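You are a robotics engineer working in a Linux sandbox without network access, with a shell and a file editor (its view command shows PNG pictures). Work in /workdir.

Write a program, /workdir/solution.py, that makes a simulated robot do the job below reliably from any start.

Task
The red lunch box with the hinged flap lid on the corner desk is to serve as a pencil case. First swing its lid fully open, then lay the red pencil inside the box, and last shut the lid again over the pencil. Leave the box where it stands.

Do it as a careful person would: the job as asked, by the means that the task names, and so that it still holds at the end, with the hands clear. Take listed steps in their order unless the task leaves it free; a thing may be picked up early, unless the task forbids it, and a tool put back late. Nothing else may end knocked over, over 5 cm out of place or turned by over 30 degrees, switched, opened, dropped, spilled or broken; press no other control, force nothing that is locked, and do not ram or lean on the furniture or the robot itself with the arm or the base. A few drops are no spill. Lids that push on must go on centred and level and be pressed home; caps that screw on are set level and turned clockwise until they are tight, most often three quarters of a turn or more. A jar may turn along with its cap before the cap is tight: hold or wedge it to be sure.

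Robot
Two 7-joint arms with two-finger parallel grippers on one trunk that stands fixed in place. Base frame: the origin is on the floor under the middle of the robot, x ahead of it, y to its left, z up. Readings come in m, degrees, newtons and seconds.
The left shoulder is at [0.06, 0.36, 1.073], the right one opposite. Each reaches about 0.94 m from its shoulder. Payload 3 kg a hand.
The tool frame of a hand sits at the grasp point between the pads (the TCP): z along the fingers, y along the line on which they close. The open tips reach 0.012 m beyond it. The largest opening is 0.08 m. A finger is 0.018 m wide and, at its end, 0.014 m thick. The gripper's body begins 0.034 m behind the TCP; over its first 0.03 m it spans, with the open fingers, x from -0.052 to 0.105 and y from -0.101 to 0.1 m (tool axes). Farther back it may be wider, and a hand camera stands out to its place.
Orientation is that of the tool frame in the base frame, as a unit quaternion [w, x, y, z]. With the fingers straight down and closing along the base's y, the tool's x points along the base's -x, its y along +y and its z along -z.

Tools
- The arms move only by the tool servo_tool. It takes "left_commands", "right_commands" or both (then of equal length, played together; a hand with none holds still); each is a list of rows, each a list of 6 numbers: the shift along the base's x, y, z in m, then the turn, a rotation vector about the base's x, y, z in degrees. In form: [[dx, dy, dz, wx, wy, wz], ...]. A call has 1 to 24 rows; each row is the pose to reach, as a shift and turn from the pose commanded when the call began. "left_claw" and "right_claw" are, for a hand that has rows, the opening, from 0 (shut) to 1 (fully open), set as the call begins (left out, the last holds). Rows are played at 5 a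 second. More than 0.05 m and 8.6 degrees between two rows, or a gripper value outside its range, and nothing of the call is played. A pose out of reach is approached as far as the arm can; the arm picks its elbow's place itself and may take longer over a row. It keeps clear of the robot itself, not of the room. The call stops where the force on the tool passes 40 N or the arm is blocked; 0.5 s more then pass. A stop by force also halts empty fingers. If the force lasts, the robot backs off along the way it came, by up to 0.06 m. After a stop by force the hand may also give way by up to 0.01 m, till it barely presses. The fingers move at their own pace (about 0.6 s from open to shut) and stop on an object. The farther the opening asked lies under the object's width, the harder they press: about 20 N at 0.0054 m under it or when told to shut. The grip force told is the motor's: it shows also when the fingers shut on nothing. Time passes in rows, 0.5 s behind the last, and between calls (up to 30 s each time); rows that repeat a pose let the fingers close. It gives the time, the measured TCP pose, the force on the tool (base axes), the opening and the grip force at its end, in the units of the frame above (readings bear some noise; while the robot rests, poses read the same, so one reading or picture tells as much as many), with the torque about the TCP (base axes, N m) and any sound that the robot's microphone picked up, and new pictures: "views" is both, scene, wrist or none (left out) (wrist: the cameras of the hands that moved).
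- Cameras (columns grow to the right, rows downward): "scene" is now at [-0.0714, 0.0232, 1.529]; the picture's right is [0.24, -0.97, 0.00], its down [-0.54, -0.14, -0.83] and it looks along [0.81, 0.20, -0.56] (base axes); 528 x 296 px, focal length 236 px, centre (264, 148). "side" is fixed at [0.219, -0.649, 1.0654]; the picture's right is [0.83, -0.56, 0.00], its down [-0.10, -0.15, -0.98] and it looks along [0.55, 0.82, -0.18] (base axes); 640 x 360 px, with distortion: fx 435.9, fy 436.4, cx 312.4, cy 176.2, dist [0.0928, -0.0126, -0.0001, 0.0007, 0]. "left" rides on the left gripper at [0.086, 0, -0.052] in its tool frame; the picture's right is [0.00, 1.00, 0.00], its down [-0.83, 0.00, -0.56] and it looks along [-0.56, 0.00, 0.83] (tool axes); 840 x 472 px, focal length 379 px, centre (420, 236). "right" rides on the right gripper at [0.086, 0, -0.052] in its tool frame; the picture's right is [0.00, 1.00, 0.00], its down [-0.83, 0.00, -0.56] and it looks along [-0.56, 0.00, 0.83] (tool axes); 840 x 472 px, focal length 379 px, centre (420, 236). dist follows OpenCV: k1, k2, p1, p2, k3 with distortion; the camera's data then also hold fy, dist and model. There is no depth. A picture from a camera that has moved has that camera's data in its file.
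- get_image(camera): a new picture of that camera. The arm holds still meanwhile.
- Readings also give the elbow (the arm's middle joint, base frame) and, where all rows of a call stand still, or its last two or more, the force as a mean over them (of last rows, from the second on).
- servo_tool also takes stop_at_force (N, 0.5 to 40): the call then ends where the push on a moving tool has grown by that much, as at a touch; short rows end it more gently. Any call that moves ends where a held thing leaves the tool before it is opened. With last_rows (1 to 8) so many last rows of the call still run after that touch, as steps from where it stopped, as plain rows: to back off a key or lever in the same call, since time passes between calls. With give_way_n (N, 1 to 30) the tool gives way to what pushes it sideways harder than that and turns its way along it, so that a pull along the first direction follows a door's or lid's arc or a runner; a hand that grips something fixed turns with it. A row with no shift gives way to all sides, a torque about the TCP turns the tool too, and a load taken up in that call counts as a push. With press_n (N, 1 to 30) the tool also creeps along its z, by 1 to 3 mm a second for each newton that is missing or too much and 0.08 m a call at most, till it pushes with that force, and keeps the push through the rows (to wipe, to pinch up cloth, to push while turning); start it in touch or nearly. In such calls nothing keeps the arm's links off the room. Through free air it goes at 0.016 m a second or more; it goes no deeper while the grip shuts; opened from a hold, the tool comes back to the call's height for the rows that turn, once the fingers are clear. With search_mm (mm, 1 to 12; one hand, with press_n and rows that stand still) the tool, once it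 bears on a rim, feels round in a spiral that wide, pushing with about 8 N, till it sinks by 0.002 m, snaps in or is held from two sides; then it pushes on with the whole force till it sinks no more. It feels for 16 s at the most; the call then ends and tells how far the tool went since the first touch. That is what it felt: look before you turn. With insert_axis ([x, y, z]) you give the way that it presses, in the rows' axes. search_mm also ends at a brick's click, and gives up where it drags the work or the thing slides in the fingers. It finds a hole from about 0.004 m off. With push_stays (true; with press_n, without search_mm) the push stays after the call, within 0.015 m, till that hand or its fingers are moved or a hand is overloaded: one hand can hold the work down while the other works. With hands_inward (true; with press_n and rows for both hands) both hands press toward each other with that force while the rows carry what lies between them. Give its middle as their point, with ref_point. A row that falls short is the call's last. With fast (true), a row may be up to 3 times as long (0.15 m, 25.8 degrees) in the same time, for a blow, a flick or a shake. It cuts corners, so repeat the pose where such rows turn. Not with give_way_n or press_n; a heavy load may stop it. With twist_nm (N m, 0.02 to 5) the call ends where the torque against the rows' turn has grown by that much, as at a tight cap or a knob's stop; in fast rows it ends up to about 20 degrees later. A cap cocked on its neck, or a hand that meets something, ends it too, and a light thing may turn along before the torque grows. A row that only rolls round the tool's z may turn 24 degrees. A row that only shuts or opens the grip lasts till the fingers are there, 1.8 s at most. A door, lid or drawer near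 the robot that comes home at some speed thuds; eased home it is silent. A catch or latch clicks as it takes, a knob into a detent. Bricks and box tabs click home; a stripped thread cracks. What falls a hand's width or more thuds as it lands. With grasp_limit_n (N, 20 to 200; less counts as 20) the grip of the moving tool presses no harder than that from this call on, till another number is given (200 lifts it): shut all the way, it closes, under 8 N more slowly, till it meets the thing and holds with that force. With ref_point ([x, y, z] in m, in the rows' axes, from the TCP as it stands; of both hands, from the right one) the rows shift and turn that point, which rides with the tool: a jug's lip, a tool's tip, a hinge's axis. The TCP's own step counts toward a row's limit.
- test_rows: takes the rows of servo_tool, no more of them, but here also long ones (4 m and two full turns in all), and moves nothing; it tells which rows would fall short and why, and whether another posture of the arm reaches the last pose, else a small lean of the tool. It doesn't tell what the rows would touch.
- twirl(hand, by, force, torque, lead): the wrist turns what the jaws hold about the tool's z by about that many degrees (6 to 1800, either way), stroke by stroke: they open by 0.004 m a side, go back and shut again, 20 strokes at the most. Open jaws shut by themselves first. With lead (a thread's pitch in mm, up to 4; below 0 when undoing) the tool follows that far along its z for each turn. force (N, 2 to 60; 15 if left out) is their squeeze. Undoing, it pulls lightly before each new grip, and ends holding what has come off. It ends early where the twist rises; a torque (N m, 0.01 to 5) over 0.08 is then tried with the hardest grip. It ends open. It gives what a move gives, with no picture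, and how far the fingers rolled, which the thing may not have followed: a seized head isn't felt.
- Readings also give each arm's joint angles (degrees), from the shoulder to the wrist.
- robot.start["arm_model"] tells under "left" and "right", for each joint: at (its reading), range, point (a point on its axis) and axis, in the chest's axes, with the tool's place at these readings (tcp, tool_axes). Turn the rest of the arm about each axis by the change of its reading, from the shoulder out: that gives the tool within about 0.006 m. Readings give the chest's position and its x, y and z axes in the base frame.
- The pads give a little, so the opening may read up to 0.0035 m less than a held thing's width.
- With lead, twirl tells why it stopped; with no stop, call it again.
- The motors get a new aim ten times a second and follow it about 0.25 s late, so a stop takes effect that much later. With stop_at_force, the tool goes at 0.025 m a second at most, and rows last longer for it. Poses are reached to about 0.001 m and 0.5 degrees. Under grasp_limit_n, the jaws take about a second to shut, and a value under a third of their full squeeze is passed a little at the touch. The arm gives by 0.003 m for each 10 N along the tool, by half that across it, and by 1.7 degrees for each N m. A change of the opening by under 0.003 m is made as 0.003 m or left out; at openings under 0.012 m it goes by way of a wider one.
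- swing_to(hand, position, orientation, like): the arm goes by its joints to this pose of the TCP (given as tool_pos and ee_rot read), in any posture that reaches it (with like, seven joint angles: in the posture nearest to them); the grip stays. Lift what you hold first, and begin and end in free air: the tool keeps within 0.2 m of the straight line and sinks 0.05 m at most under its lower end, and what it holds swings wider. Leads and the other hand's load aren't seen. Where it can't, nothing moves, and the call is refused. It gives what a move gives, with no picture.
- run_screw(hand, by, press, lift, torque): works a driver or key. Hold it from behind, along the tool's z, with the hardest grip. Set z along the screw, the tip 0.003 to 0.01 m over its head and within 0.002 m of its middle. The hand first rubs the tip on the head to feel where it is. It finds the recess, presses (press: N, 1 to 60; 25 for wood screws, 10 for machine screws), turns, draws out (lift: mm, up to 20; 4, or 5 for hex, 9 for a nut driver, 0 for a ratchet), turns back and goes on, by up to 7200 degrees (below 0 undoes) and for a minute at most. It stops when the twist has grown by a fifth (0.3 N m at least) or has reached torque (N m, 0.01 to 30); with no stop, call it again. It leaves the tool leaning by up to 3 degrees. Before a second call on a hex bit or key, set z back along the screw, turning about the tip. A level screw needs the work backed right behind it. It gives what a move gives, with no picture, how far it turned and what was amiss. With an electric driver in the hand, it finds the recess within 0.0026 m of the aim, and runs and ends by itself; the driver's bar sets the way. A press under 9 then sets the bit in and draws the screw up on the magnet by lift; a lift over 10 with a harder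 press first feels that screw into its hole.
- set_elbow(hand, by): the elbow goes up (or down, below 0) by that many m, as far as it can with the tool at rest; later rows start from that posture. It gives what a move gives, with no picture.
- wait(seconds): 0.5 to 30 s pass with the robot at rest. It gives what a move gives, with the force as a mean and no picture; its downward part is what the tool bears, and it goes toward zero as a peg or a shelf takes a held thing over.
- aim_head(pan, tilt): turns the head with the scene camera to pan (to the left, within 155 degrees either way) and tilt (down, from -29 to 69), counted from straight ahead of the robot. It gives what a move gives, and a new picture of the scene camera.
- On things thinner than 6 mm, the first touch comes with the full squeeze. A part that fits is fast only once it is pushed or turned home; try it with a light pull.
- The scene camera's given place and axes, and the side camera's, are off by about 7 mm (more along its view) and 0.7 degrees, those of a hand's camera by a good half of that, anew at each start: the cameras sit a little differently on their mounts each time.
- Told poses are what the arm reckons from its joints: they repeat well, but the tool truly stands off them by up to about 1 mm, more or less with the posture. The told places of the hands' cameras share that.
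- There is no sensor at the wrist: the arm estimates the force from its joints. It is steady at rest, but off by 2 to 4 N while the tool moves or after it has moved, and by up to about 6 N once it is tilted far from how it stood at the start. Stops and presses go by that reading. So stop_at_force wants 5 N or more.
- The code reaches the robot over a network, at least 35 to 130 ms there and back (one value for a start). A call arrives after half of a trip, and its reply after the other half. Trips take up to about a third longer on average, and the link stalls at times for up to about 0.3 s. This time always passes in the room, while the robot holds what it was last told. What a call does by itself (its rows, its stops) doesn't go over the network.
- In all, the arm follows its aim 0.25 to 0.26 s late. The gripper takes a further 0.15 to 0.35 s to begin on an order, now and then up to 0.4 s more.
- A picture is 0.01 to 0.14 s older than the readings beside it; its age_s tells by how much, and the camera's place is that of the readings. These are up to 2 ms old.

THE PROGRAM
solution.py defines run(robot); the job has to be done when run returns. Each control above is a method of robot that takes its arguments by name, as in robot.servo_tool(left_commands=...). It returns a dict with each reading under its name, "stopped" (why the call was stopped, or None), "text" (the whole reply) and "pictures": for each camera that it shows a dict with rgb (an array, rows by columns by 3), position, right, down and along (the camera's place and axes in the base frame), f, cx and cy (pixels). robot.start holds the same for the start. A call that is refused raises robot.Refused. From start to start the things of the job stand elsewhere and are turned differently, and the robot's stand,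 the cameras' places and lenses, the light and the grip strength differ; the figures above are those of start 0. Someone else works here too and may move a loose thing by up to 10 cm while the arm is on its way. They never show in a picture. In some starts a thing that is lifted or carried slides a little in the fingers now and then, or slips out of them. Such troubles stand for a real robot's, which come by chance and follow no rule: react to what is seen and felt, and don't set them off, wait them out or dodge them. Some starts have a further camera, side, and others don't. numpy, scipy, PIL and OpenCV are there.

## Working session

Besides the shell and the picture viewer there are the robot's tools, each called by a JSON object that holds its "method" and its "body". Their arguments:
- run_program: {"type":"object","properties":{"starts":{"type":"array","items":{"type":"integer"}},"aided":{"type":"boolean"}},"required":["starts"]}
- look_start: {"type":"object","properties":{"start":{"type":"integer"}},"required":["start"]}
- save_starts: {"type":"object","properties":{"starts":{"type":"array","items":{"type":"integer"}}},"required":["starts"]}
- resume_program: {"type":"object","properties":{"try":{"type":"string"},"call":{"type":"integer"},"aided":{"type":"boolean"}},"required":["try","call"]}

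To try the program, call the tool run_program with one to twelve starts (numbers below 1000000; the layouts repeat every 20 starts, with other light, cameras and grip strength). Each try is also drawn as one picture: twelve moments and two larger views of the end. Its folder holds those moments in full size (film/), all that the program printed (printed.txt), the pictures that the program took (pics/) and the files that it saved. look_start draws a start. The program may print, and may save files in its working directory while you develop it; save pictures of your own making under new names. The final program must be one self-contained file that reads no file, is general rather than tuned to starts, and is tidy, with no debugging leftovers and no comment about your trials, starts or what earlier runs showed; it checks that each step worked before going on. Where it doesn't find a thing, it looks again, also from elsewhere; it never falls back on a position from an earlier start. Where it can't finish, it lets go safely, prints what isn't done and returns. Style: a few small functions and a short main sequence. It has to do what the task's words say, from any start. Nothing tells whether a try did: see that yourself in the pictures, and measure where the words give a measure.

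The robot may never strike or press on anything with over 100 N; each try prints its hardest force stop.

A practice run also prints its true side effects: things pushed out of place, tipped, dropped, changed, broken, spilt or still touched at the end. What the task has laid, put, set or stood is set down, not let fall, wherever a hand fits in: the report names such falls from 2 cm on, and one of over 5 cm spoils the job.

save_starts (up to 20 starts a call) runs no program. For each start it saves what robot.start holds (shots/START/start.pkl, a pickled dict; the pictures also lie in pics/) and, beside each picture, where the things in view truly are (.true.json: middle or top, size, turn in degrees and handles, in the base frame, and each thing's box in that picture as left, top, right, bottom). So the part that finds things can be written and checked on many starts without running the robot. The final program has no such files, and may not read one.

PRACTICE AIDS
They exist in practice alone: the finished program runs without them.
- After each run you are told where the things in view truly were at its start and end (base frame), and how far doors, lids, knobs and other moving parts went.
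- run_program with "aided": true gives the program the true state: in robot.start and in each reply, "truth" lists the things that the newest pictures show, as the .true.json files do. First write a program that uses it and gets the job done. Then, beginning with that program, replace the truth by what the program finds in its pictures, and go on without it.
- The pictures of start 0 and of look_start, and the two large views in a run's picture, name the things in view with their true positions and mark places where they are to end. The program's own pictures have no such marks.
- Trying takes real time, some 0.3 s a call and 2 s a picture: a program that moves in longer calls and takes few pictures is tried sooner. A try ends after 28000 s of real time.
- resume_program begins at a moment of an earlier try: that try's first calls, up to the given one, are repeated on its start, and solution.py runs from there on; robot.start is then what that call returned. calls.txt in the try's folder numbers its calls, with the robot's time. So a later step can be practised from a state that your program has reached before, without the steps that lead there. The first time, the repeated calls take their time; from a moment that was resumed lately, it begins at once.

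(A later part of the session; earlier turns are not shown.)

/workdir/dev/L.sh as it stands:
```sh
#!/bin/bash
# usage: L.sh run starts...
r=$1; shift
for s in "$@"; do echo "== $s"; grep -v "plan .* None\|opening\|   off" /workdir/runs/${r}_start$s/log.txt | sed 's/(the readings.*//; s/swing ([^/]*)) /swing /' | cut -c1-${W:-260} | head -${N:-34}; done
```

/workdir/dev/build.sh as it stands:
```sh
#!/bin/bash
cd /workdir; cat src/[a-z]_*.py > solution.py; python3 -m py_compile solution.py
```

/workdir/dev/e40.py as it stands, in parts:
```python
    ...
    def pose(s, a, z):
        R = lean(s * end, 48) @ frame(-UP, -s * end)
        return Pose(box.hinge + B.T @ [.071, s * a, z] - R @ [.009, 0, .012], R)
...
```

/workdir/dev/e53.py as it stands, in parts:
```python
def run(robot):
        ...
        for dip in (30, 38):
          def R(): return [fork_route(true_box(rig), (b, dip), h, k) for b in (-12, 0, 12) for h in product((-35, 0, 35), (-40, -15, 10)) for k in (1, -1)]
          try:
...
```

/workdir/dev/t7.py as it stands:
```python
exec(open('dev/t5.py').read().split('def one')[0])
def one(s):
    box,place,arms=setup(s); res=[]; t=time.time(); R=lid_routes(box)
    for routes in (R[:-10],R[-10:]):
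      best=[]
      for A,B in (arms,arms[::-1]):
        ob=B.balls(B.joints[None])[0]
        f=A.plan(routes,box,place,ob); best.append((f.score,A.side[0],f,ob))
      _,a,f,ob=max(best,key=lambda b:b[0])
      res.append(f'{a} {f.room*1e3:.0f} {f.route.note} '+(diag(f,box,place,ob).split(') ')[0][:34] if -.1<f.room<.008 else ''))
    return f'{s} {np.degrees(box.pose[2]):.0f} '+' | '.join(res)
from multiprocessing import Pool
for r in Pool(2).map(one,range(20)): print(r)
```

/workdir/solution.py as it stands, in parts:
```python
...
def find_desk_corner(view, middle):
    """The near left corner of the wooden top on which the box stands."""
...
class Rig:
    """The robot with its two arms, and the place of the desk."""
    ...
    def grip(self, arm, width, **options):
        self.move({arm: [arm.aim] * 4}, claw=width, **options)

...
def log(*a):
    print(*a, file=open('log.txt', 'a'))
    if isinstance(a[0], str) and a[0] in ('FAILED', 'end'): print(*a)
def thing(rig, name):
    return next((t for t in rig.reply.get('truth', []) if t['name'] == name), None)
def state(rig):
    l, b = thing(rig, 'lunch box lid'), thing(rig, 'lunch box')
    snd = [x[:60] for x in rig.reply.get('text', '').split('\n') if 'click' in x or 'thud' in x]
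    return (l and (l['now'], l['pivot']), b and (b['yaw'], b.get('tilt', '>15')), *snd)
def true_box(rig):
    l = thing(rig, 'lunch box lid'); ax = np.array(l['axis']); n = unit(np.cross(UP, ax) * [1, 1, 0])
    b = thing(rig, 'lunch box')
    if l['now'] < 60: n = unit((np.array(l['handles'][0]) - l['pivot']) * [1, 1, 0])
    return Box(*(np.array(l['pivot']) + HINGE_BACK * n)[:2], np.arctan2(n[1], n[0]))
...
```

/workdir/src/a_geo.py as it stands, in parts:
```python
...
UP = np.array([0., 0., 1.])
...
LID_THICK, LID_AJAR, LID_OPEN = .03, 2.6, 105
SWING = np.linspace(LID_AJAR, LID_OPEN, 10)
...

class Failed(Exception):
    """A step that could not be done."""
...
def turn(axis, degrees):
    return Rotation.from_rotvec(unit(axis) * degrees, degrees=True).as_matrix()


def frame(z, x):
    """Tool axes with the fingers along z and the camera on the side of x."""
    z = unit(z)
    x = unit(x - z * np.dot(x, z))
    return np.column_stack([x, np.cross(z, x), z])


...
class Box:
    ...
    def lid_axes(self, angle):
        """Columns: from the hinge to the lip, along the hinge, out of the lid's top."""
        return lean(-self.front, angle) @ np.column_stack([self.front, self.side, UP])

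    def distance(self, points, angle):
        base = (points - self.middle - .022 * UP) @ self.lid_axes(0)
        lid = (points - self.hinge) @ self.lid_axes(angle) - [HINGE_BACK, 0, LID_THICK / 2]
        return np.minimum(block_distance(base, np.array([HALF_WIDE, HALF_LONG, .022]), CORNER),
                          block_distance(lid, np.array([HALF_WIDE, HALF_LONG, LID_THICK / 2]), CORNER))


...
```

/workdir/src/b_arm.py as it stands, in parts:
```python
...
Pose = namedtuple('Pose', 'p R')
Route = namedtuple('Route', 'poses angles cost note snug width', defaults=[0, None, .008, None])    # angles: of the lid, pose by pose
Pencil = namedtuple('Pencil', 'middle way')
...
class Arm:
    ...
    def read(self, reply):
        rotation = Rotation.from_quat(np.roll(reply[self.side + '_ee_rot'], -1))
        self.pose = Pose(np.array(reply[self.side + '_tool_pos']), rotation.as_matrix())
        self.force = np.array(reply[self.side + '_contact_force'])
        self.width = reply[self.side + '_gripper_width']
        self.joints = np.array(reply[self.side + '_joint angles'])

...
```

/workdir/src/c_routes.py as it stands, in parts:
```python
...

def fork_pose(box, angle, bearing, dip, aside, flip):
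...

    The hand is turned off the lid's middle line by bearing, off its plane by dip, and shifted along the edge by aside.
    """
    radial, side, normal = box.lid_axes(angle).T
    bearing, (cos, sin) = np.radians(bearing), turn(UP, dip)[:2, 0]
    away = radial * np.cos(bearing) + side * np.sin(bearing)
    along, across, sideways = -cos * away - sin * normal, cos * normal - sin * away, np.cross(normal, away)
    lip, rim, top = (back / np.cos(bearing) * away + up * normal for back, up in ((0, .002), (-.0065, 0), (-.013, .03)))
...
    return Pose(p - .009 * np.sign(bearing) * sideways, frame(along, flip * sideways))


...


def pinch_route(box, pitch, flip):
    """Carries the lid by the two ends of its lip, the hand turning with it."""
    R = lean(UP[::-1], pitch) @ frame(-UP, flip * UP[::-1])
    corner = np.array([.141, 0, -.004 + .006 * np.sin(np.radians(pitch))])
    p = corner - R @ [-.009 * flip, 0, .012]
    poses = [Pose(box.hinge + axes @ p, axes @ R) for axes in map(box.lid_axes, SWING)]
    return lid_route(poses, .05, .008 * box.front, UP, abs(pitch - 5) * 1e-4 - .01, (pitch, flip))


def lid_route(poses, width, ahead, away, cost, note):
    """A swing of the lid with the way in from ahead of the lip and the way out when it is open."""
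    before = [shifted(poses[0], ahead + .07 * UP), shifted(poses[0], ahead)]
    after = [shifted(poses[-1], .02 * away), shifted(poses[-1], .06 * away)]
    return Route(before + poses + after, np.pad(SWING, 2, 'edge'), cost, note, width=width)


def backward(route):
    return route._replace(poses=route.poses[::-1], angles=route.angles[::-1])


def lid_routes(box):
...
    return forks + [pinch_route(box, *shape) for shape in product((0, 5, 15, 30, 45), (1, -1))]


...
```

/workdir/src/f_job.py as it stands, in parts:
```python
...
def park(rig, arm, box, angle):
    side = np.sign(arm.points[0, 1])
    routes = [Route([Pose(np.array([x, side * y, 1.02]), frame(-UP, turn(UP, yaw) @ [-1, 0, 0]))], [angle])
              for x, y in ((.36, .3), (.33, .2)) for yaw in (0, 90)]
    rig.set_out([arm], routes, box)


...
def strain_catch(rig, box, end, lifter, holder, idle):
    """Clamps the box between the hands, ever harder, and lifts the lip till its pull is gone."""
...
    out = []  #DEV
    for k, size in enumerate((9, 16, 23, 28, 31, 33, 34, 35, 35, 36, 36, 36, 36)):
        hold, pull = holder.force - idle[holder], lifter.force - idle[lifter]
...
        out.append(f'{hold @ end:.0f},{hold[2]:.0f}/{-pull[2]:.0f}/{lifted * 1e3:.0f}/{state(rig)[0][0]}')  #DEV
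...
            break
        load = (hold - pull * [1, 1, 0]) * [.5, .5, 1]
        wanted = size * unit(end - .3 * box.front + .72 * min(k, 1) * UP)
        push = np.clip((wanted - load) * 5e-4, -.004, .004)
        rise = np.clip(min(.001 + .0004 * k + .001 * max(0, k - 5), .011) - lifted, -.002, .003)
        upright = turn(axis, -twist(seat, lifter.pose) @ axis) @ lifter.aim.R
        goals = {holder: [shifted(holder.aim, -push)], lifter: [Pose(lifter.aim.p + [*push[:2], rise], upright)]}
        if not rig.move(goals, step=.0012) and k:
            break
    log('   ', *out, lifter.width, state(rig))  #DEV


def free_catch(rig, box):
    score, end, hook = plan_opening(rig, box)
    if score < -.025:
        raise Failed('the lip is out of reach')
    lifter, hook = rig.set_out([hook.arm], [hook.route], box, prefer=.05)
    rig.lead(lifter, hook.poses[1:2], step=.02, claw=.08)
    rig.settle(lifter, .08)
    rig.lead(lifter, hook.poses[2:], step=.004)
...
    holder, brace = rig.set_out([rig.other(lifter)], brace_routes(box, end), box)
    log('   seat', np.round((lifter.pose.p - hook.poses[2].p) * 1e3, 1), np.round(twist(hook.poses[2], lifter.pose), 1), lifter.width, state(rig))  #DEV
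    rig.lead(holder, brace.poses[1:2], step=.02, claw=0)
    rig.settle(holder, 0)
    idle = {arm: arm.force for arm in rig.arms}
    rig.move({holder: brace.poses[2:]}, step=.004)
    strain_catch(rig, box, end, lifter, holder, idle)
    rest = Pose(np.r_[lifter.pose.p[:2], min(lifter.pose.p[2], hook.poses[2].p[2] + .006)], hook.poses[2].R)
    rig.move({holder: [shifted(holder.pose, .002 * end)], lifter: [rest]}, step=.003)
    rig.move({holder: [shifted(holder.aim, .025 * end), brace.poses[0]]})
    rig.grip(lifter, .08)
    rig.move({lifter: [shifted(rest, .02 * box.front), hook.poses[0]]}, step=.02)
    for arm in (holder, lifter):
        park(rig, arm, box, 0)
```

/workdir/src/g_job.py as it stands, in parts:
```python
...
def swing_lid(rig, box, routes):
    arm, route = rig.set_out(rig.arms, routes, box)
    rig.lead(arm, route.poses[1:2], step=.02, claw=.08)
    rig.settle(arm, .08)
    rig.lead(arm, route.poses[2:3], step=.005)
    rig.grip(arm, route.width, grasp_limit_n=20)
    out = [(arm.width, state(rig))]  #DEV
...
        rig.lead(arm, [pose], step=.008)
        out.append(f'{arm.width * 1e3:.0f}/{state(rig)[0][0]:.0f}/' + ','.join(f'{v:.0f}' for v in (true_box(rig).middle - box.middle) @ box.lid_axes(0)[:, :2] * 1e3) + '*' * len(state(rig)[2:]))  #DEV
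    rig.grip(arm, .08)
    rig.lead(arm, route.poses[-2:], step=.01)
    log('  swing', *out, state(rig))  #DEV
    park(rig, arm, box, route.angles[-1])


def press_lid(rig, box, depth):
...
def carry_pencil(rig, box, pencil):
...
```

View /workdir/dev/m.jpg

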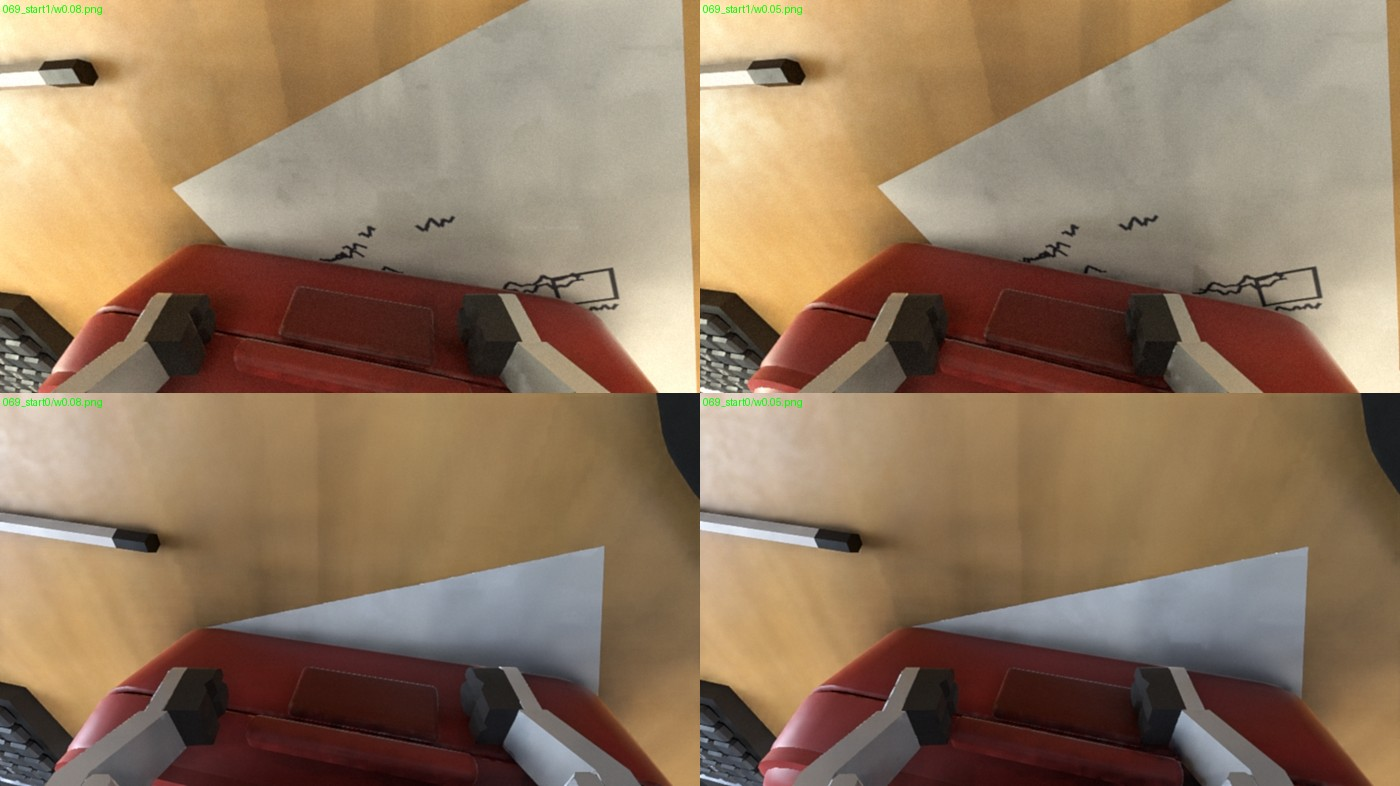

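```bash
cd /workdir; python3 - <<'E'
s=open('src/c_routes.py').read()
i=s.index('def fork_pose');j=s.index('def pinch_route')
s=s[:i]+'''def fork_pose(box, angle, bearing, dip, aside, flip):
    """Jaws astride the lid's front edge, the lower one under it; they reach deeper as the lid's weight leaves them.

    The hand is turned off the lid's middle line by bearing, off its plane by dip, and shifted along the edge by aside.
    """
    radial, side, normal = box.lid_axes(angle).T
    bearing, (cos, sin) = np.radians(bearing), turn(UP, dip)[:2, 0]
    away = radial * np.cos(bearing) + side * np.sin(bearing)
    along, across, sideways = -cos * away - sin * normal, cos * normal - sin * away, np.cross(normal, away)
    lip, rim, top = (back / np.cos(bearing) * away + up * normal for back, up in ((0, .002), (-.0065, 0), (-.013, .03)))
    tips = max(lip @ along + np.interp(angle, (37, 59), (.01, .017)), top @ along + .01)
    lower = min(lip @ across, rim @ across) - .001
    p = box.hinge + .1465 * radial + aside * side + (tips - .012) * along + (lower + FORK_WIDTH / 2) * across
    return Pose(p - .009 * np.sign(bearing) * sideways, frame(along, flip * sideways))


def fork_route(box, low, high, dip, flip):
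    """Carries the lid between the open jaws; low and high are the bearings when it is ajar and when it is open."""
    poses = [fork_pose(box, angle, np.interp(angle, (48, LID_OPEN), (low, high)), np.interp(angle, (59, LID_OPEN), (32, dip)),
                       np.interp(angle, (60, 94), (0, high * .0017)), flip) for angle in SWING]
    cost = abs(low) * 4e-4 + abs(high) * 3e-4 + abs(dip - 10) * 1e-4
    return lid_route(poses, FORK_WIDTH, .02 * box.front, -poses[-1].R[:, 2], cost, (low, high, dip, flip))


'''+s[j:]
s=s.replace("lid_route(poses, [.05] * len(SWING),","lid_route(poses, .05,").replace("def lid_route(poses, widths,","def lid_route(poses, width,").replace("widths=widths)","width=width)").replace(", widths=route.widths[::-1])",")")
i=s.index("    lows = [(bearing");j=s.index("    return forks +")
s=s[:i]+"    forks = [fork_route(box, *shape) for shape in product((-12, 0, 12), (-35, -18, 0, 18, 35), (-32, -12, 10), (1, -1))]\n"+s[j:]
open('src/c_routes.py','w').write(s)
b=open('src/b_arm.py').read().replace("snug widths'","snug width'"); open('src/b_arm.py','w').write(b)
a=open('src/a_geo.py').read().replace("PENCIL_LONG = .142","FORK_WIDTH, PENCIL_LONG = .056, .142"); open('src/a_geo.py','w').write(a)
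g=open('src/g_job.py').read()
g=g.replace("route.widths[0]","route.width").replace("for pose, width in zip(route.poses[3:-2], route.widths[1:]):","for pose in route.poses[3:-2]:").replace("step=.008, claw=width)","step=.008)")
open('src/g_job.py','w').write(g)
f=open('src/f_job.py').read()
f=f.replace("rig.grip(lifter, .058, grasp_limit_n=200)","rig.grip(lifter, .05, grasp_limit_n=24)")
f=f.replace("seat, axis, most = lifter.aim, np.cross(UP, end), 0","seat, axis, most, lifted = lifter.aim, np.cross(UP, end), 0, 0")
f=f.replace("lifted, most = lifter.pose.p[2] - seat.p[2], max(most, -pull[2])","before, lifted, most = lifted, lifter.pose.p[2] - seat.p[2], max(most, -pull[2])")
f=f.replace("if lifter.width < .052 or lifted > .006 and -pull[2] < .4 * most:","if lifter.width < .052 or lifted > .005 and (lifted - before > .0037 or -pull[2] < .3 * most):")
open('src/f_job.py','w').write(f)
E
cat > dev/e51.py <<'E'
def true_pencil(rig):
    p = thing(rig, 'pencil'); return Pencil(np.array(p['centre']), turn(UP, p['yaw']) @ [1, 0, 0])
def run(robot):
    rig = Rig(robot); box = true_box(rig); p = true_pencil(rig)
    rig.corner = find_desk_corner(robot.start['pictures']['scene'], box.middle)
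    try:
        for arm in rig.arms: park(rig, arm, box, 0)
        for i in range(3):
            free_catch(rig, true_box(rig))
            if state(rig)[0][0] > 1.5: break
        swing_lid(rig, true_box(rig), lid_routes(true_box(rig)))
        if state(rig)[0][0] < 100: raise Failed('lid')
        for i in range(3):
            b = true_box(rig); p = true_pencil(rig) if thing(rig, 'pencil') else p
            log('pencil', np.round((p.middle - b.middle) @ b.lid_axes(0) * 1e3))
            if b.distance(p.middle, LID_OPEN) < 0: break
            carry_pencil(rig, b, p)
        swing_lid(rig, true_box(rig), [backward(r) for r in lid_routes(true_box(rig))])
        press_lid(rig, true_box(rig), .006)
    except Failed as f: log('FAILED', f)
    log('end', state(rig), np.round((true_box(rig).pose - box.pose) * [1e3, 1e3, 57]))
E
bash dev/build.sh; cat dev/e51.py >> solution.py; sed -i 's/f.score\*1e3:.0f} {f.route.note}/f.room*1e3:.0f} {f.route.note}/; s/-.2<f.score<.008/-.1<f.room<.008/' dev/t7.py; python3 dev/t7.py
```

```text
0 -87 r -3 (0, 0, -12, -1) room-3@1(23,)[ 22. -86.   9.] desk | r -233 (45, -1) 
1 -96 r -84 (-12, -35, 10, 1) miss-138@7(0, | l -717 (0, 1) 
2 -106 r 2 (0, 0, -32, -1) room2@1(11,)[ 11. -79.   6.] desk2 | l -256 (0, -1) 
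3 31 l -639 (12, -18, -12, 1)  | l -197 (0, 1) 
4 -167 r -161 (12, -18, -32, -1)  | r -1181 (45, 1) 
5 90 l 23 (0, 0, -12, 1)  | r 24 (5, -1) 
6 165 r 23 (0, 0, -12, 1)  | r -495 (45, -1) 
7 84 l 23 (12, 18, -32, 1)  | r 29 (15, -1) 
8 147 r 23 (0, 35, -12, 1)  | r -974 (45, 1) 
9 136 r 23 (0, 0, -12, 1)  | r -305 (45, -1) 
10 45 l -634 (12, 0, 10, 1)  | r 16 (0, -1) 
11 -84 r -4 (0, 0, 10, -1) room-4@1(11,)[ 15. -80.   6.] desk | r 6 (45, -1) reach6@13(0,
12 -115 r 12 (0, 0, 10, -1)  | r 18 (45, 1) 
13 -100 r 1 (0, 0, -32, -1) room1@1(11,)[ 14. -79.   6.] desk2 | l -508 (0, -1) 
14 60 l 23 (12, 0, -32, 1)  | r 16 (0, -1) 
15 19 l -663 (12, -18, -12, -1)  | l -225 (0, -1) 
16 115 l 19 (0, 0, -32, 1)  | r -90 (15, 1) miss-82@11(0,
17 91 l -181 (12, 35, -32, -1)  | r -345 (0, 1) 
18 63 r -382 (12, 0, 10, 1)  | r 24 (5, -1) 
19 178 r 23 (0, 0, -32, 1)  | r -897 (45, 1) 
```

```bash
cd /workdir; python3 - <<'E'
s=open('src/c_routes.py').read()
s=s.replace("np.interp(angle, (37, 59), (.01, .017))","np.interp(angle, (26, 48), (.0105, .018))")
s=s.replace("""    poses = [fork_pose(box, angle, np.interp(angle, (48, LID_OPEN), (low, high)), np.interp(angle, (59, LID_OPEN), (32, dip)),
                       np.interp(angle, (60, 94), (0, high * .0017)), flip) for angle in SWING]""","""    bearings = np.interp(SWING, (14, 82), (low, high))
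    dips = np.interp(SWING, (0, 26, 38, LID_OPEN), (38, 22, 21, dip))
    asides = np.interp(SWING, (60, 94), (0, high * .0017))
    poses = [fork_pose(box, *stage, flip) for stage in zip(SWING, bearings, dips, asides)]""").replace("(-32, -12, 10)","(-40, -15, 10)")
open('src/c_routes.py','w').write(s)
E
sed -i 's/for routes in (R\[:-10\],R\[-10:\])/for routes in (R[:-10],)/; s/range(20)/(0,1,2,4,8,11,13,16,17,19)/' dev/t7.py; python3 dev/t7.py
```

```text
0 -87 r 9 (12, 0, -15, -1) 
1 -96 r 16 (0, -35, -15, -1) 
2 -106 r 8 (0, 0, -40, -1) 
4 -167 r -16 (0, 0, -40, 1) miss-16@11(0,
8 147 r 25 (0, 18, -40, 1) 
11 -84 r 1 (0, 0, 10, -1) room1@1(11,)[ 15. -80.   6.] desk2
13 -100 r 7 (0, 0, -40, -1) room7@1(11,)[ 14. -79.   6.] near2
16 115 l 24 (0, 0, -40, 1) 
17 91 l 19 (12, 35, -40, -1) 
19 178 r 29 (0, 18, -15, 1) 
```

```bash
cd /workdir; sed -i 's/(-40, -15, 10), (1, -1)/(-48, -32, -12, 10), (1, -1)/' src/c_routes.py; bash dev/build.sh; cat dev/e51.py >> solution.py
```

```text
(no output)
```

{"method": "run_program", "body": {"starts": [0,1,2,4,8,13,16,17], "aided": true}}

```text
start 0: the program ran to its end; ended at 168 s after 87 calls; force stops 0; side effects: none; picture: runs/070_start0/film.png
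truly, at the start (base frame, m): lunch box lid middle [0.753, -0.151, 0.797], turned to -0.0 degrees (shut 0.0, open 105.0); pencil middle [0.686, 0.051, 0.734], turned -30.0 degrees; circuit sketch middle [0.657, 0.114, 0.73], its own corners [[0.549, 0.132, 0.73], [0.631, 0.008, 0.73], [0.764, 0.096, 0.73], [0.683, 0.22, 0.73]], 100% lying open; memory card box middle [0.769, 0.281, 0.741], turned 20.0 degrees; coaster middle [0.769, 0.281, 0.732], turned 0.0 degrees
truly, at the end (base frame, m): lunch box lid middle [0.74, -0.129, 0.797], turned to -0.0 degrees (shut 0.0, open 105.0); pencil middle [0.729, -0.07, 0.738], turned 11.0 degrees; circuit sketch middle [0.657, 0.114, 0.73], its own corners [[0.55, 0.132, 0.73], [0.631, 0.009, 0.73], [0.765, 0.096, 0.73], [0.684, 0.22, 0.73]], 100% lying open
truly, parts that move: lunch box lid turns from 0 (shut) to 105 (open) degrees: -0 at the start, -0 to 105 on the way, -0 at the end; office chair seat turns from 0 (shut) to 360 (open) degrees: -0 at the start, -0 to -0 on the way, -0 at the end
end ((-0.0, [0.726, -0.056, 0.775]), None) [-14.  22.   8.]

start 1: the program ran to its end; ended at 273 s after 137 calls; force stops 0; side effects: none; picture: runs/070_start1/film.png
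truly, at the start (base frame, m): lunch box lid middle [0.865, -0.106, 0.797], turned to -0.0 degrees (shut 0.0, open 105.0); pencil middle [0.752, 0.128, 0.734], turned -142.0 degrees; circuit sketch middle [0.757, 0.114, 0.73], its own corners [[0.649, 0.132, 0.731], [0.731, 0.008, 0.73], [0.864, 0.096, 0.73], [0.783, 0.22, 0.731]], 100% lying open; memory card box middle [0.869, 0.281, 0.741], turned 20.0 degrees; coaster middle [0.869, 0.281, 0.732], turned 0.0 degrees
truly, at the end (base frame, m): lunch box lid middle [0.899, 0.015, 0.84], turned to 105.0 degrees (shut 0.0, open 105.0); pencil middle [0.852, -0.118, 0.738], turned 160.0 degrees; lunch box top [0.861, -0.091, 0.734], turned -19.0 degrees
truly, parts that move: lunch box lid turns from 0 (shut) to 105 (open) degrees: -0 at the start, -0 to 105 on the way, 105 at the end; office chair seat turns from 0 (shut) to 360 (open) degrees: -0 at the start, -0 to -0 on the way, -0 at the end
end ((105.0, [0.885, -0.024, 0.775]), None) [ -4.  12. -14.]

start 2: the program ran to its end; ended at 77 s after 46 calls; force stops 0; side effects: none; picture: runs/070_start2/film.png
truly, at the start (base frame, m): lunch box lid middle [0.753, -0.111, 0.797], turned to -0.0 degrees (shut 0.0, open 105.0); pencil middle [0.744, 0.097, 0.734], turned 57.0 degrees; circuit sketch middle [0.707, 0.114, 0.73], its own corners [[0.599, 0.132, 0.73], [0.681, 0.008, 0.73], [0.814, 0.096, 0.73], [0.733, 0.22, 0.73]], 100% lying open; memory card box middle [0.819, 0.281, 0.741], turned 20.0 degrees; coaster middle [0.819, 0.281, 0.732], turned 0.0 degrees; mug cover middle [0.965, 0.129, 0.834], turned 0.0 degrees
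truly, at the end (base frame, m): lunch box lid middle [0.791, 0.004, 0.84], turned to 105.0 degrees (shut 0.0, open 105.0); pencil middle [0.744, 0.097, 0.734], turned 57.0 degrees; lunch box top [0.756, -0.103, 0.734], turned -18.0 degrees
truly, parts that move: lunch box lid turns from 0 (shut) to 105 (open) degrees: -0 at the start, -0 to 105 on the way, 105 at the end; office chair seat turns from 0 (shut) to 360 (open) degrees: -0 at the start, -0 to -0 on the way, -0 at the end
FAILED no hand finds a way there
end ((105.0, [0.778, -0.035, 0.774]), None) [ 2.  6. -3.]

start 4: the program ran to its end; ended at 172 s after 90 calls; force stops 0; side effects: none; picture: runs/070_start4/film.png
truly, at the start (base frame, m): lunch box lid middle [0.786, -0.193, 0.797], turned to -0.0 degrees (shut 0.0, open 105.0); pencil middle [0.761, 0.075, 0.734], turned 92.0 degrees; circuit sketch middle [0.707, 0.064, 0.73], its own corners [[0.599, 0.082, 0.73], [0.681, -0.042, 0.73], [0.814, 0.046, 0.73], [0.733, 0.17, 0.731]], 100% lying open; memory card box middle [0.819, 0.231, 0.741], turned 20.0 degrees
truly, at the end (base frame, m): lunch box lid middle [0.91, -0.171, 0.84], turned to 105.0 degrees (shut 0.0, open 105.0); pencil middle [0.773, -0.195, 0.738], turned -80.0 degrees
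truly, parts that move: lunch box lid turns from 0 (shut) to 105 (open) degrees: -0 at the start, -0 to 105 on the way, 105 at the end; office chair seat turns from 0 (shut) to 360 (open) degrees: -0 at the start, -0 to -0 on the way, -0 at the end
end ((105.0, [0.87, -0.178, 0.775]), None) [11.  2. -3.]

start 8: the program ran to its end; ended at 177 s after 95 calls; force stops 0; side effects: none; picture: runs/070_start8/film.png
truly, at the start (base frame, m): lunch box lid middle [0.804, -0.136, 0.797], turned to -0.0 degrees (shut 0.0, open 105.0); pencil middle [0.783, 0.069, 0.734], turned 47.0 degrees; circuit sketch middle [0.757, 0.114, 0.73], its own corners [[0.649, 0.132, 0.73], [0.731, 0.008, 0.73], [0.864, 0.096, 0.73], [0.783, 0.22, 0.73]], 100% lying open
truly, at the end (base frame, m): lunch box lid middle [0.836, -0.149, 0.797], turned to -0.0 degrees (shut 0.0, open 105.0); pencil middle [0.818, -0.155, 0.738], turned 63.0 degrees
truly, parts that move: lunch box lid turns from 0 (shut) to 105 (open) degrees: -0 at the start, -0 to 105 on the way, -0 at the end; office chair seat turns from 0 (shut) to 360 (open) degrees: -0 at the start, -0 to -0 on the way, -0 at the end
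end ((-0.0, [0.903, -0.181, 0.775]), None) [ 32. -14.   8.]

start 13: the program ran to its end; ended at 208 s after 100 calls; force stops 0; side effects: none; picture: runs/070_start13/film.png
truly, at the start (base frame, m): lunch box lid middle [0.771, -0.162, 0.797], turned to -0.0 degrees (shut 0.0, open 105.0); pencil middle [0.767, 0.085, 0.734], turned -50.0 degrees; circuit sketch middle [0.707, 0.064, 0.73], its own corners [[0.599, 0.082, 0.73], [0.681, -0.042, 0.73], [0.814, 0.046, 0.73], [0.733, 0.17, 0.731]], 100% lying open; memory card box middle [0.819, 0.231, 0.741], turned 20.0 degrees
truly, at the end (base frame, m): lunch box lid middle [0.783, -0.145, 0.797], turned to -0.0 degrees (shut 0.0, open 105.0); pencil middle [0.821, -0.099, 0.738], turned -39.0 degrees
truly, parts that move: lunch box lid turns from 0 (shut) to 105 (open) degrees: -0 at the start, -0 to 105 on the way, -0 at the end; office chair seat turns from 0 (shut) to 360 (open) degrees: -0 at the start, -0 to -0 on the way, -0 at the end
end ((-0.0, [0.829, -0.088, 0.775]), None) [ 14.  15. -28.]

start 16: the program ran to its end; ended at 168 s after 85 calls; force stops 0; side effects: lunch box was pushed out of place; picture: runs/070_start16/film.png
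truly, at the start (base frame, m): lunch box lid middle [0.716, 0.039, 0.797], turned to -0.0 degrees (shut 0.0, open 105.0); pencil middle [0.71, 0.287, 0.734], turned 149.0 degrees; circuit sketch middle [0.707, 0.264, 0.73], its own corners [[0.599, 0.282, 0.73], [0.681, 0.158, 0.73], [0.814, 0.246, 0.73], [0.733, 0.37, 0.73]], 100% lying open
truly, at the end (base frame, m): lunch box lid middle [0.751, 0.011, 0.84], turned to 105.0 degrees (shut 0.0, open 105.0); pencil middle [0.682, 0.148, 0.738], turned -148.0 degrees; lunch box top [0.699, 0.11, 0.734], turned -153.0 degrees
truly, parts that move: lunch box lid turns from 0 (shut) to 105 (open) degrees: -0 at the start, -0 to 105 on the way, 105 at the end
end ((105.0, [0.732, 0.047, 0.775]), (-153.0, '>15')) [-17.  73.   2.]

start 17: the program ran to its end; ended at 231 s after 122 calls; force stops 1, the hardest at 40 N; side effects: none; picture: runs/070_start17/film.png
truly, at the start (base frame, m): lunch box lid middle [0.837, -0.017, 0.797], turned to -0.0 degrees (shut 0.0, open 105.0); pencil middle [0.678, 0.291, 0.734], turned 18.0 degrees; circuit sketch middle [0.707, 0.214, 0.73], its own corners [[0.599, 0.232, 0.73], [0.681, 0.108, 0.73], [0.814, 0.196, 0.73], [0.733, 0.32, 0.73]], 100% lying open
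truly, at the end (base frame, m): lunch box lid middle [0.852, -0.144, 0.84], turned to 105.0 degrees (shut 0.0, open 105.0); pencil middle [0.832, -0.004, 0.738], turned 8.0 degrees; lunch box top [0.836, -0.033, 0.734], turned -172.0 degrees
truly, parts that move: lunch box lid turns from 0 (shut) to 105 (open) degrees: -0 at the start, -0 to 105 on the way, 105 at the end; office chair seat turns from 0 (shut) to 360 (open) degrees: -0 at the start, -0 to -0 on the way, -0 at the end
end ((105.0, [0.846, -0.103, 0.775]), None) [ -1. -13.   7.]
```

```bash
cd /workdir; sed -i 's/\\|   off"/\\|   off\\|  over\\|  grip\\|11, 1)$"/' dev/L.sh; W=230 dev/L.sh 070 0 1 2 4 8 13 16 17
```

```text
== 0
  plan left 0.015 (40, 32, 9)
   seat [-0.3  0.4 -0.1] [ 0.1 -0.4  0. ] 0.0592 ((-0.0, [0.752, -0.075, 0.775]), (1.0, 1))
    3,1/0/-0/0.0 10,2/-0/1/0.0 14,6/2/0/0.1 17,10/6/0/0.2 23,14/1/9/3.9 0.0596 ((3.9, [0.751, -0.079, 0.775]), (1.0, 0))
  plan right 0.021 (12, 0, -12, -1)
  swing 56/13/-2,1 56/24/-2,1 56/35/-2,1 56/46/-2,1 56/58/-2,0 56/69/-2,0 56/92/-2,0 56/105/1,0 56/105/1,0 ((105.0, [0.748, -0.08, 0.775]), (2.0, 0))
pencil [-203.  -58.    4.]
  plan right 0.014 (-16, 0, 0, 0.96, array([1., 0., 0.]))
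  down 0.0063 [-1.1  0.   4.3] ([0.751, -0.18, 0.738], 2.0, 34) ((105.0, [0.749, -0.08, 0.775]), (2.0, 0))
pencil [30. -1.  8.]
  plan right 0.021 (12, 0, -12, 1)
  swing 56/105/0,0 56/100/4,-0 57/92/14,-1 57/83/21,-3 56/29/-1,-6 56/14/-3,-7 56/3/-22,-12 56/3/-22,-12 56/3/-22,-12 ((2.6, [0.725, -0.06, 0.775]), (11.0, 0))
  plan right 0.03 (270, 0)
  press [ 0.   2.2 11.3] 0.8165 ((-0.0, [0.726, -0.055, 0.775]), (11.0, 0), 'heard: click')
end ((-0.0, [0.726, -0.056, 0.775]), None) [-14.  22.   8.]
== 1
  plan left 0.012 (40, 32, 9)
   seat [ 0.8 -0.4  0.4] [ 0.1 -0.4  0.1] 0.0584 ((-0.0, [0.873, -0.031, 0.777]), (-7.0, 1))
    2,1/-2/0/-0.0 13,3/0/0/0.0 13,5/2/0/0.0 22,8/8/1/0.1 21,12/10/1/0.1 13,3/2/7/0.0 0.0596 ((0.0, [0.876, -0.03, 0.774]), (-9.0, 3))
   refused it found no way there; nothing moved
  plan left 0.019 (40, 32, 9)
   seat [ 0.4 -0.4  1. ] [-0.3 -0.7 -0.3] 0.0588 ((-0.0, [0.872, -0.027, 0.777]), (-10.0, 1))
   !! stopped in row 5 (right hand): the held thing left the tool; the commanded pose is now the measured one []
    -0,2/1/1/-0.0 10,2/0/2/0.0 9,3/1/1/0.0 16,4/2/2/0.0 0.0496 ((-0.0, [0.875, -0.023, 0.775]), (-17.0, 0))
  plan left 0.023 (34, 10, 7)
   seat [ 0.3 -0.2  0.7] [-0.4 -0.6 -0.1] 0.0588 ((-0.0, [0.876, -0.022, 0.777]), (-17.0, 1))
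    2,-0/3/1/0.0 9,1/2/1/0.0 14,5/2/0/0.0 20,12/6/-0/0.1 23,15/9/1/0.1 23,10/10/3/0.8 12,6/3/6/3.3 0.0584 ((3.3, [0.881, -0.03, 0.775]), (-19.0, 0))
  plan right 0.011 (0, -35, -32, -1)
  swing 56/12/-3,0 56/24/-3,0 56/36/-3,0 56/46/-4,-0 56/58/-3,0 56/70/-3,-0 56/100/-3,-0 56/105/-3,-0 56/105/-6,-1 ((105.0, [0.884, -0.033, 0.775]), (-19.0, 0))
pencil [-181. -176.    4.]
  plan right 0.002 (16, 0, 0, 0.96, array([-0.9,  0.3, -0. ]))
  down 0.0072 [-1.1 -0.8 -1.4] ([0.852, -0.126, 0.739], 161.0, 0) ((105.0, [0.884, -0.033, 0.775]), (-19.0, 0))
pencil [27. -1.  8.]
  plan right 0.015 (0, -35, -48, -1)
  swing 56/105/-9,-3 56/105/-9,-3 56/105/-9,-3 56/105/-9,-3 56/105/-9,-3 56/105/-9,-3 56/105/-9,-3 56/105/-9,-3 56/105/-9,-3 ((105.0, [0.885, -0.024, 0.775]), (-19.0, 0))
  plan right 0.03 (180, 15)
  press [-0.4 -1.1 -1.3] 0.8131 ((105.0, [0.885, -0.024, 0.775]), (-19.0, 0))
end ((105.0, [0.885, -0.024, 0.775]), None) [ -4.  12. -14.]
== 2
  plan left 0.024 (34, 10, 7)
   seat [ 0.4  0.  -0.2] [ 0.1 -0.5  0.2] 0.0597 ((-0.0, [0.774, -0.039, 0.775]), (-17.0, 0))
    -1,0/-0/-0/-0.0 9,3/1/1/0.0 11,6/3/1/0.1 19,11/6/0/0.1 20,14/-0/8/3.5 0.0601 ((3.5, [0.776, -0.044, 0.775]), (-18.0, 0))
  plan right 0.004 (0, 0, -32, -1)
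  swing 56/12/-4,0 56/22/-9,1 56/33/-9,0 56/44/-9,1 56/56/-9,-0 56/67/-9,0 56/98/-9,0 56/105/-9,0 56/105/-9,0 ((105.0, [0.778, -0.035, 0.774]), (-18.0, 0))
pencil [-186.  -73.    4.]
  plan left -0.015 (16, 0, 0, 0.96, array([-1. ,  0.3, -0. ]))
  plan left -0.015 (16, 0, 0, 0.96, array([-1. ,  0.3, -0. ]))
  plan left -0.015 (16, 0, 0, 0.96, array([-0.7,  0.7, -0. ]))
  plan left -0.015 (16, 0, 12, 0.96, array([-1. ,  0.3, -0. ]))
FAILED no hand finds a way there
end ((105.0, [0.778, -0.035, 0.774]), None) [ 2.  6. -3.]
== 4
  plan left 0.016 (34, 10, 0)
   seat [-0.1 -0.   0.2] [-0.6  0.2 -0. ] 0.06 ((0.0, [0.861, -0.178, 0.776]), (-78.0, 1))
    1,-0/-1/1/-0.0 8,1/-0/1/-0.0 11,4/3/-0/0.0 16,7/7/-1/0.1 21,12/9/1/0.1 24,15/11/2/0.1 26,17/10/3/0.1 28,18/-2/10/4.2 0.0616 ((4.2, [0.865, -0.181, 0.776]), (-80.0, 1))
  plan right 0.008 (0, 0, -48, -1)
  swing 56/11/-4,0 56/23/-4,0 56/34/-4,0 56/46/-4,0 56/57/-4,0 56/65/-4,1 56/74/-4,1 56/105/-5,2 56/105/-5,2 ((105.0, [0.87, -0.178, 0.774]), (-80.0, 0))
pencil [  -9. -269.    4.]
  plan right 0.014 (-14, -50, 0, 0.82, array([ 0.2, -1. ,  0. ]))
  down 0.0068 [0.5 1.3 1. ] ([0.773, -0.195, 0.738], -80.0, 1) ((105.0, [0.87, -0.178, 0.775]), (-80.0, 0))
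pencil [27. -1.  8.]
  plan right -0.001 (0, 0, -48, 1)
  swing 56/105/0,0 56/105/0,0 56/105/0,0 56/105/0,0 56/105/0,0 56/105/0,0 56/105/0,0 56/105/0,0 56/105/0,0 ((105.0, [0.87, -0.178, 0.775]), (-80.0, 0))
  plan right 0.03 (270, 0)
  press [0.3 0.5 0.9] 0.8108 ((105.0, [0.87, -0.178, 0.775]), (-80.0, 0))
end ((105.0, [0.87, -0.178, 0.775]), None) [11.  2. -3.]
== 8
  plan right 0.018 (34, 10, 0)
   seat [-0.5  0.1  0.4] [0.4 0.2 0. ] 0.0594 ((-0.0, [0.865, -0.176, 0.776]), (-122.0, 1))
    1,-0/1/1/-0.0 8,0/1/1/-0.0 11,3/1/-1/0.0 16,11/5/-1/0.1 21,15/8/-1/0.1 24,17/11/0/0.3 26,19/13/3/0.6 27,16/11/5/0.6 28,20/12/6/0.7 27,19/11/6/0.7 28,20/14/7/0.8 28,20/15/8/1.1 27,18/17/11/1.4 0.0621 ((1.8, [0.868, -0.172, 0.78
  plan right 0.028 (0, 18, -32, 1)
  swing 56/12/-3,1 56/24/-4,1 56/35/-3,1 56/46/-4,1 56/58/-3,1 56/69/-3,1 56/100/-3,1 56/105/-3,1 56/105/-3,1 ((105.0, [0.867, -0.179, 0.774]), (-122.0, 0))
pencil [ 131. -166.    4.]
  plan right 0.014 (16, 0, 0, 0.82, array([-0.5, -0.8,  0. ]))
  down 0.007 [ 0.7  0.  -0.2] ([0.776, -0.137, 0.739], 58.0, 0) ((105.0, [0.868, -0.179, 0.775]), (-121.0, 0))
pencil [29. 12.  8.]
  plan right 0.025 (0, 18, -32, 1)
  swing 56/105/-0,0 56/102/1,0 56/90/1,0 56/78/0,-5 56/45/-18,-7 56/3/-27,-8 56/3/-27,-8 56/3/-27,-8 56/3/-27,-8 ((2.6, [0.899, -0.179, 0.775]), (-115.0, 0))
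  plan right 0.03 (180, 0)
  press [ 3.8 -2.1 10.2] 0.817 ((-0.0, [0.904, -0.181, 0.776]), (-115.0, 0), 'heard: click')
end ((-0.0, [0.903, -0.181, 0.775]), None) [ 32. -14.   8.]
== 13
  plan left 0.024 (34, 10, 7)
   seat [ 0.4  0.  -0.2] [ 0.4 -0.6  0.2] 0.0594 ((-0.0, [0.787, -0.087, 0.775]), (-12.0, 1))
    -1,1/-0/0/-0.0 8,2/-0/1/0.0 13,7/1/1/0.1 21,12/5/1/0.1 21,12/-1/7/3.5 0.0598 ((3.5, [0.787, -0.092, 0.775]), (-13.0, 0))
  plan right 0.014 (0, 0, -32, -1)
  swing 56/13/-2,1 56/24/-2,0 56/34/-6,-1 56/45/-6,-1 56/57/-5,-1 56/68/-5,-1 56/99/-5,-1 56/105/-6,-2 56/105/-6,-2 ((105.0, [0.787, -0.086, 0.774]), (-14.0, 0))
pencil [-232.  -60.    4.]
  plan left 0.004 (0, 0, 0, 0.96, array([0., 1., 0.]))
  down 0.007 [ 0.7 -1.3  1.4] ([0.676, 0.046, 0.735], -90.0, 0) ((105.0, [0.787, -0.086, 0.774]), (-14.0, 0))
pencil [-172. -139.    4.]
  plan right 0.003 (0, 0, 0, 0.96, array([-1. ,  0.2, -0. ]))
  down 0.0062 [-1.5 -0.3  2.7] ([0.763, -0.182, 0.738], -14.0, 28) ((105.0, [0.805, -0.112, 0.775]), (-36.0, 0))
pencil [7. 7. 8.]
  plan right 0.023 (0, 0, -32, -1)
  swing 56/105/0,0 56/102/1,0 56/90/1,-1 56/79/4,0 56/41/-11,-1 56/3/-30,1 56/3/-30,1 56/3/-30,1 56/3/-30,1 ((2.6, [0.825, -0.09, 0.775]), (-38.0, 0))
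  plan right 0.03 (180, 0)
  press [ 3.   3.9 12.4] 0.8171 ((-0.0, [0.83, -0.087, 0.776]), (-38.0, 0), 'heard: click')
end ((-0.0, [0.829, -0.088, 0.775]), None) [ 14.  15. -28.]
== 16
  plan right 0.024 (34, 10, 7)
   seat [ 0.3  0.4 -0.3] [ 0.2 -0.3  0.2] 0.0598 ((-0.0, [0.749, -0.027, 0.775]), (-153.0, 0))
    1,0/-0/-0/-0.0 9,-0/-0/0/0.1 12,7/4/-0/0.2 19,12/-1/6/2.7 0.0594 ((2.7, [0.749, -0.025, 0.775]), (-153.0, 0))
  plan left 0.028 (0, 18, -32, 1)
  swing 56/12/-4,0 56/22/-8,-3 56/33/-8,-3 56/44/-8,-3 56/56/-8,-3 56/68/-8,-3 56/100/-6,-3 56/105/-6,-3 56/105/-6,-3 ((105.0, [0.753, -0.03, 0.775]), (-155.0, 0))
pencil [234. -98.   4.]
  plan left 0.014 (0, 0, 0, 0.82, array([-0.9, -0.4,  0. ]))
  down 0.0072 [-0.2 -2.3  0. ] ([0.711, 0.06, 0.738], -155.0, 0) ((105.0, [0.753, -0.03, 0.775]), (-155.0, 0))
pencil [28. -1.  8.]
  plan left 0.025 (0, 18, -32, 1)
  swing 56/105/61,-11 56/105/61,-11 56/105/61,-11 56/105/61,-11 56/105/61,-11 56/105/61,-11 56/105/61,-11 56/104/78,-11 56/105/83,-12 ((105.0, [0.732, 0.047, 0.775]), (-153.0, '>15'))
  plan left 0.03 (270, 0)
  press [ 0.4 -1.1 -1. ] 0.8106 ((105.0, [0.732, 0.047, 0.775]), (-153.0, '>15'))
end ((105.0, [0.732, 0.047, 0.775]), (-153.0, '>15')) [-17.  73.   2.]
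== 17
  plan right 0.011 (40, 32, 9)
   seat [ 0.8 -0.3  0.1] [ 0.2 -0.6  0.3] 0.0587 ((-0.0, [0.84, -0.091, 0.776]), (-178.0, 1))
   !! stopped in row 2 (right hand): the force on the tool passed its limit at 40 N 
    4,-1/1/0/-0.0 9,1/1/0/0.0 14,6/7/-1/0.1 19,11/12/0/0.1 22,13/13/1/0.2 26,15/14/2/0.8 26,17/14/3/1.0 0.0663 ((0.0, [0.852, -0.09, 0.773]), (-173.0, 8))
  plan right 0.013 (40, 32, 9)
   seat [ 0.3 -0.1  0.8] [ 0.2 -0.6  0.1] 0.0587 ((-0.0, [0.849, -0.09, 0.777]), (-176.0, 2))
    2,-1/1/0/0.0 8,2/0/0/0.0 14,5/4/0/0.1 19,10/8/1/0.1 23,13/9/1/0.2 24,14/10/2/0.7 27,16/11/5/1.1 30,20/10/5/1.2 27,19/9/5/1.2 29,20/11/6/1.4 28,19/11/8/1.9 30,20/14/9/1.9 31,21/15/10/1.9 0.0617 ((2.0, [0.85, -0.086, 0.78]), (-1
  plan left 0.016 (0, 35, -48, 1)
  swing 56/13/-1,-0 56/24/-3,-3 56/35/-3,-3 56/46/-3,-3 56/58/-3,-3 56/70/-3,-2 56/105/-4,-3 56/105/-4,-2 56/105/-10,2 ((105.0, [0.847, -0.097, 0.775]), (-174.0, 0))
pencil [332. 130.   4.]
  plan left 0.011 (-16, 0, -12, 0.82, array([ 1. ,  0.1, -0. ]))
  down 0.0069 [ 1.  -1.7  2.7] ([0.837, 0.002, 0.74], 6.0, 12) ((105.0, [0.847, -0.097, 0.775]), (-174.0, 0))
pencil [26.  0.  8.]
  plan left 0.008 (0, 35, -48, 1)
  swing 56/105/-9,4 56/105/-9,4 56/105/-9,4 56/105/-9,4 56/105/-9,4 56/105/-9,4 56/105/-9,4 56/105/-9,4 56/105/-9,4 ((105.0, [0.846, -0.103, 0.775]), (-172.0, 0))
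  plan left 0.014 (90, 15)
  press [ 0.3 -1.9  1. ] 0.8109 ((105.0, [0.846, -0.103, 0.775]), (-172.0, 0))
end ((105.0, [0.846, -0.103, 0.775]), None) [ -1. -13.   7.]
```

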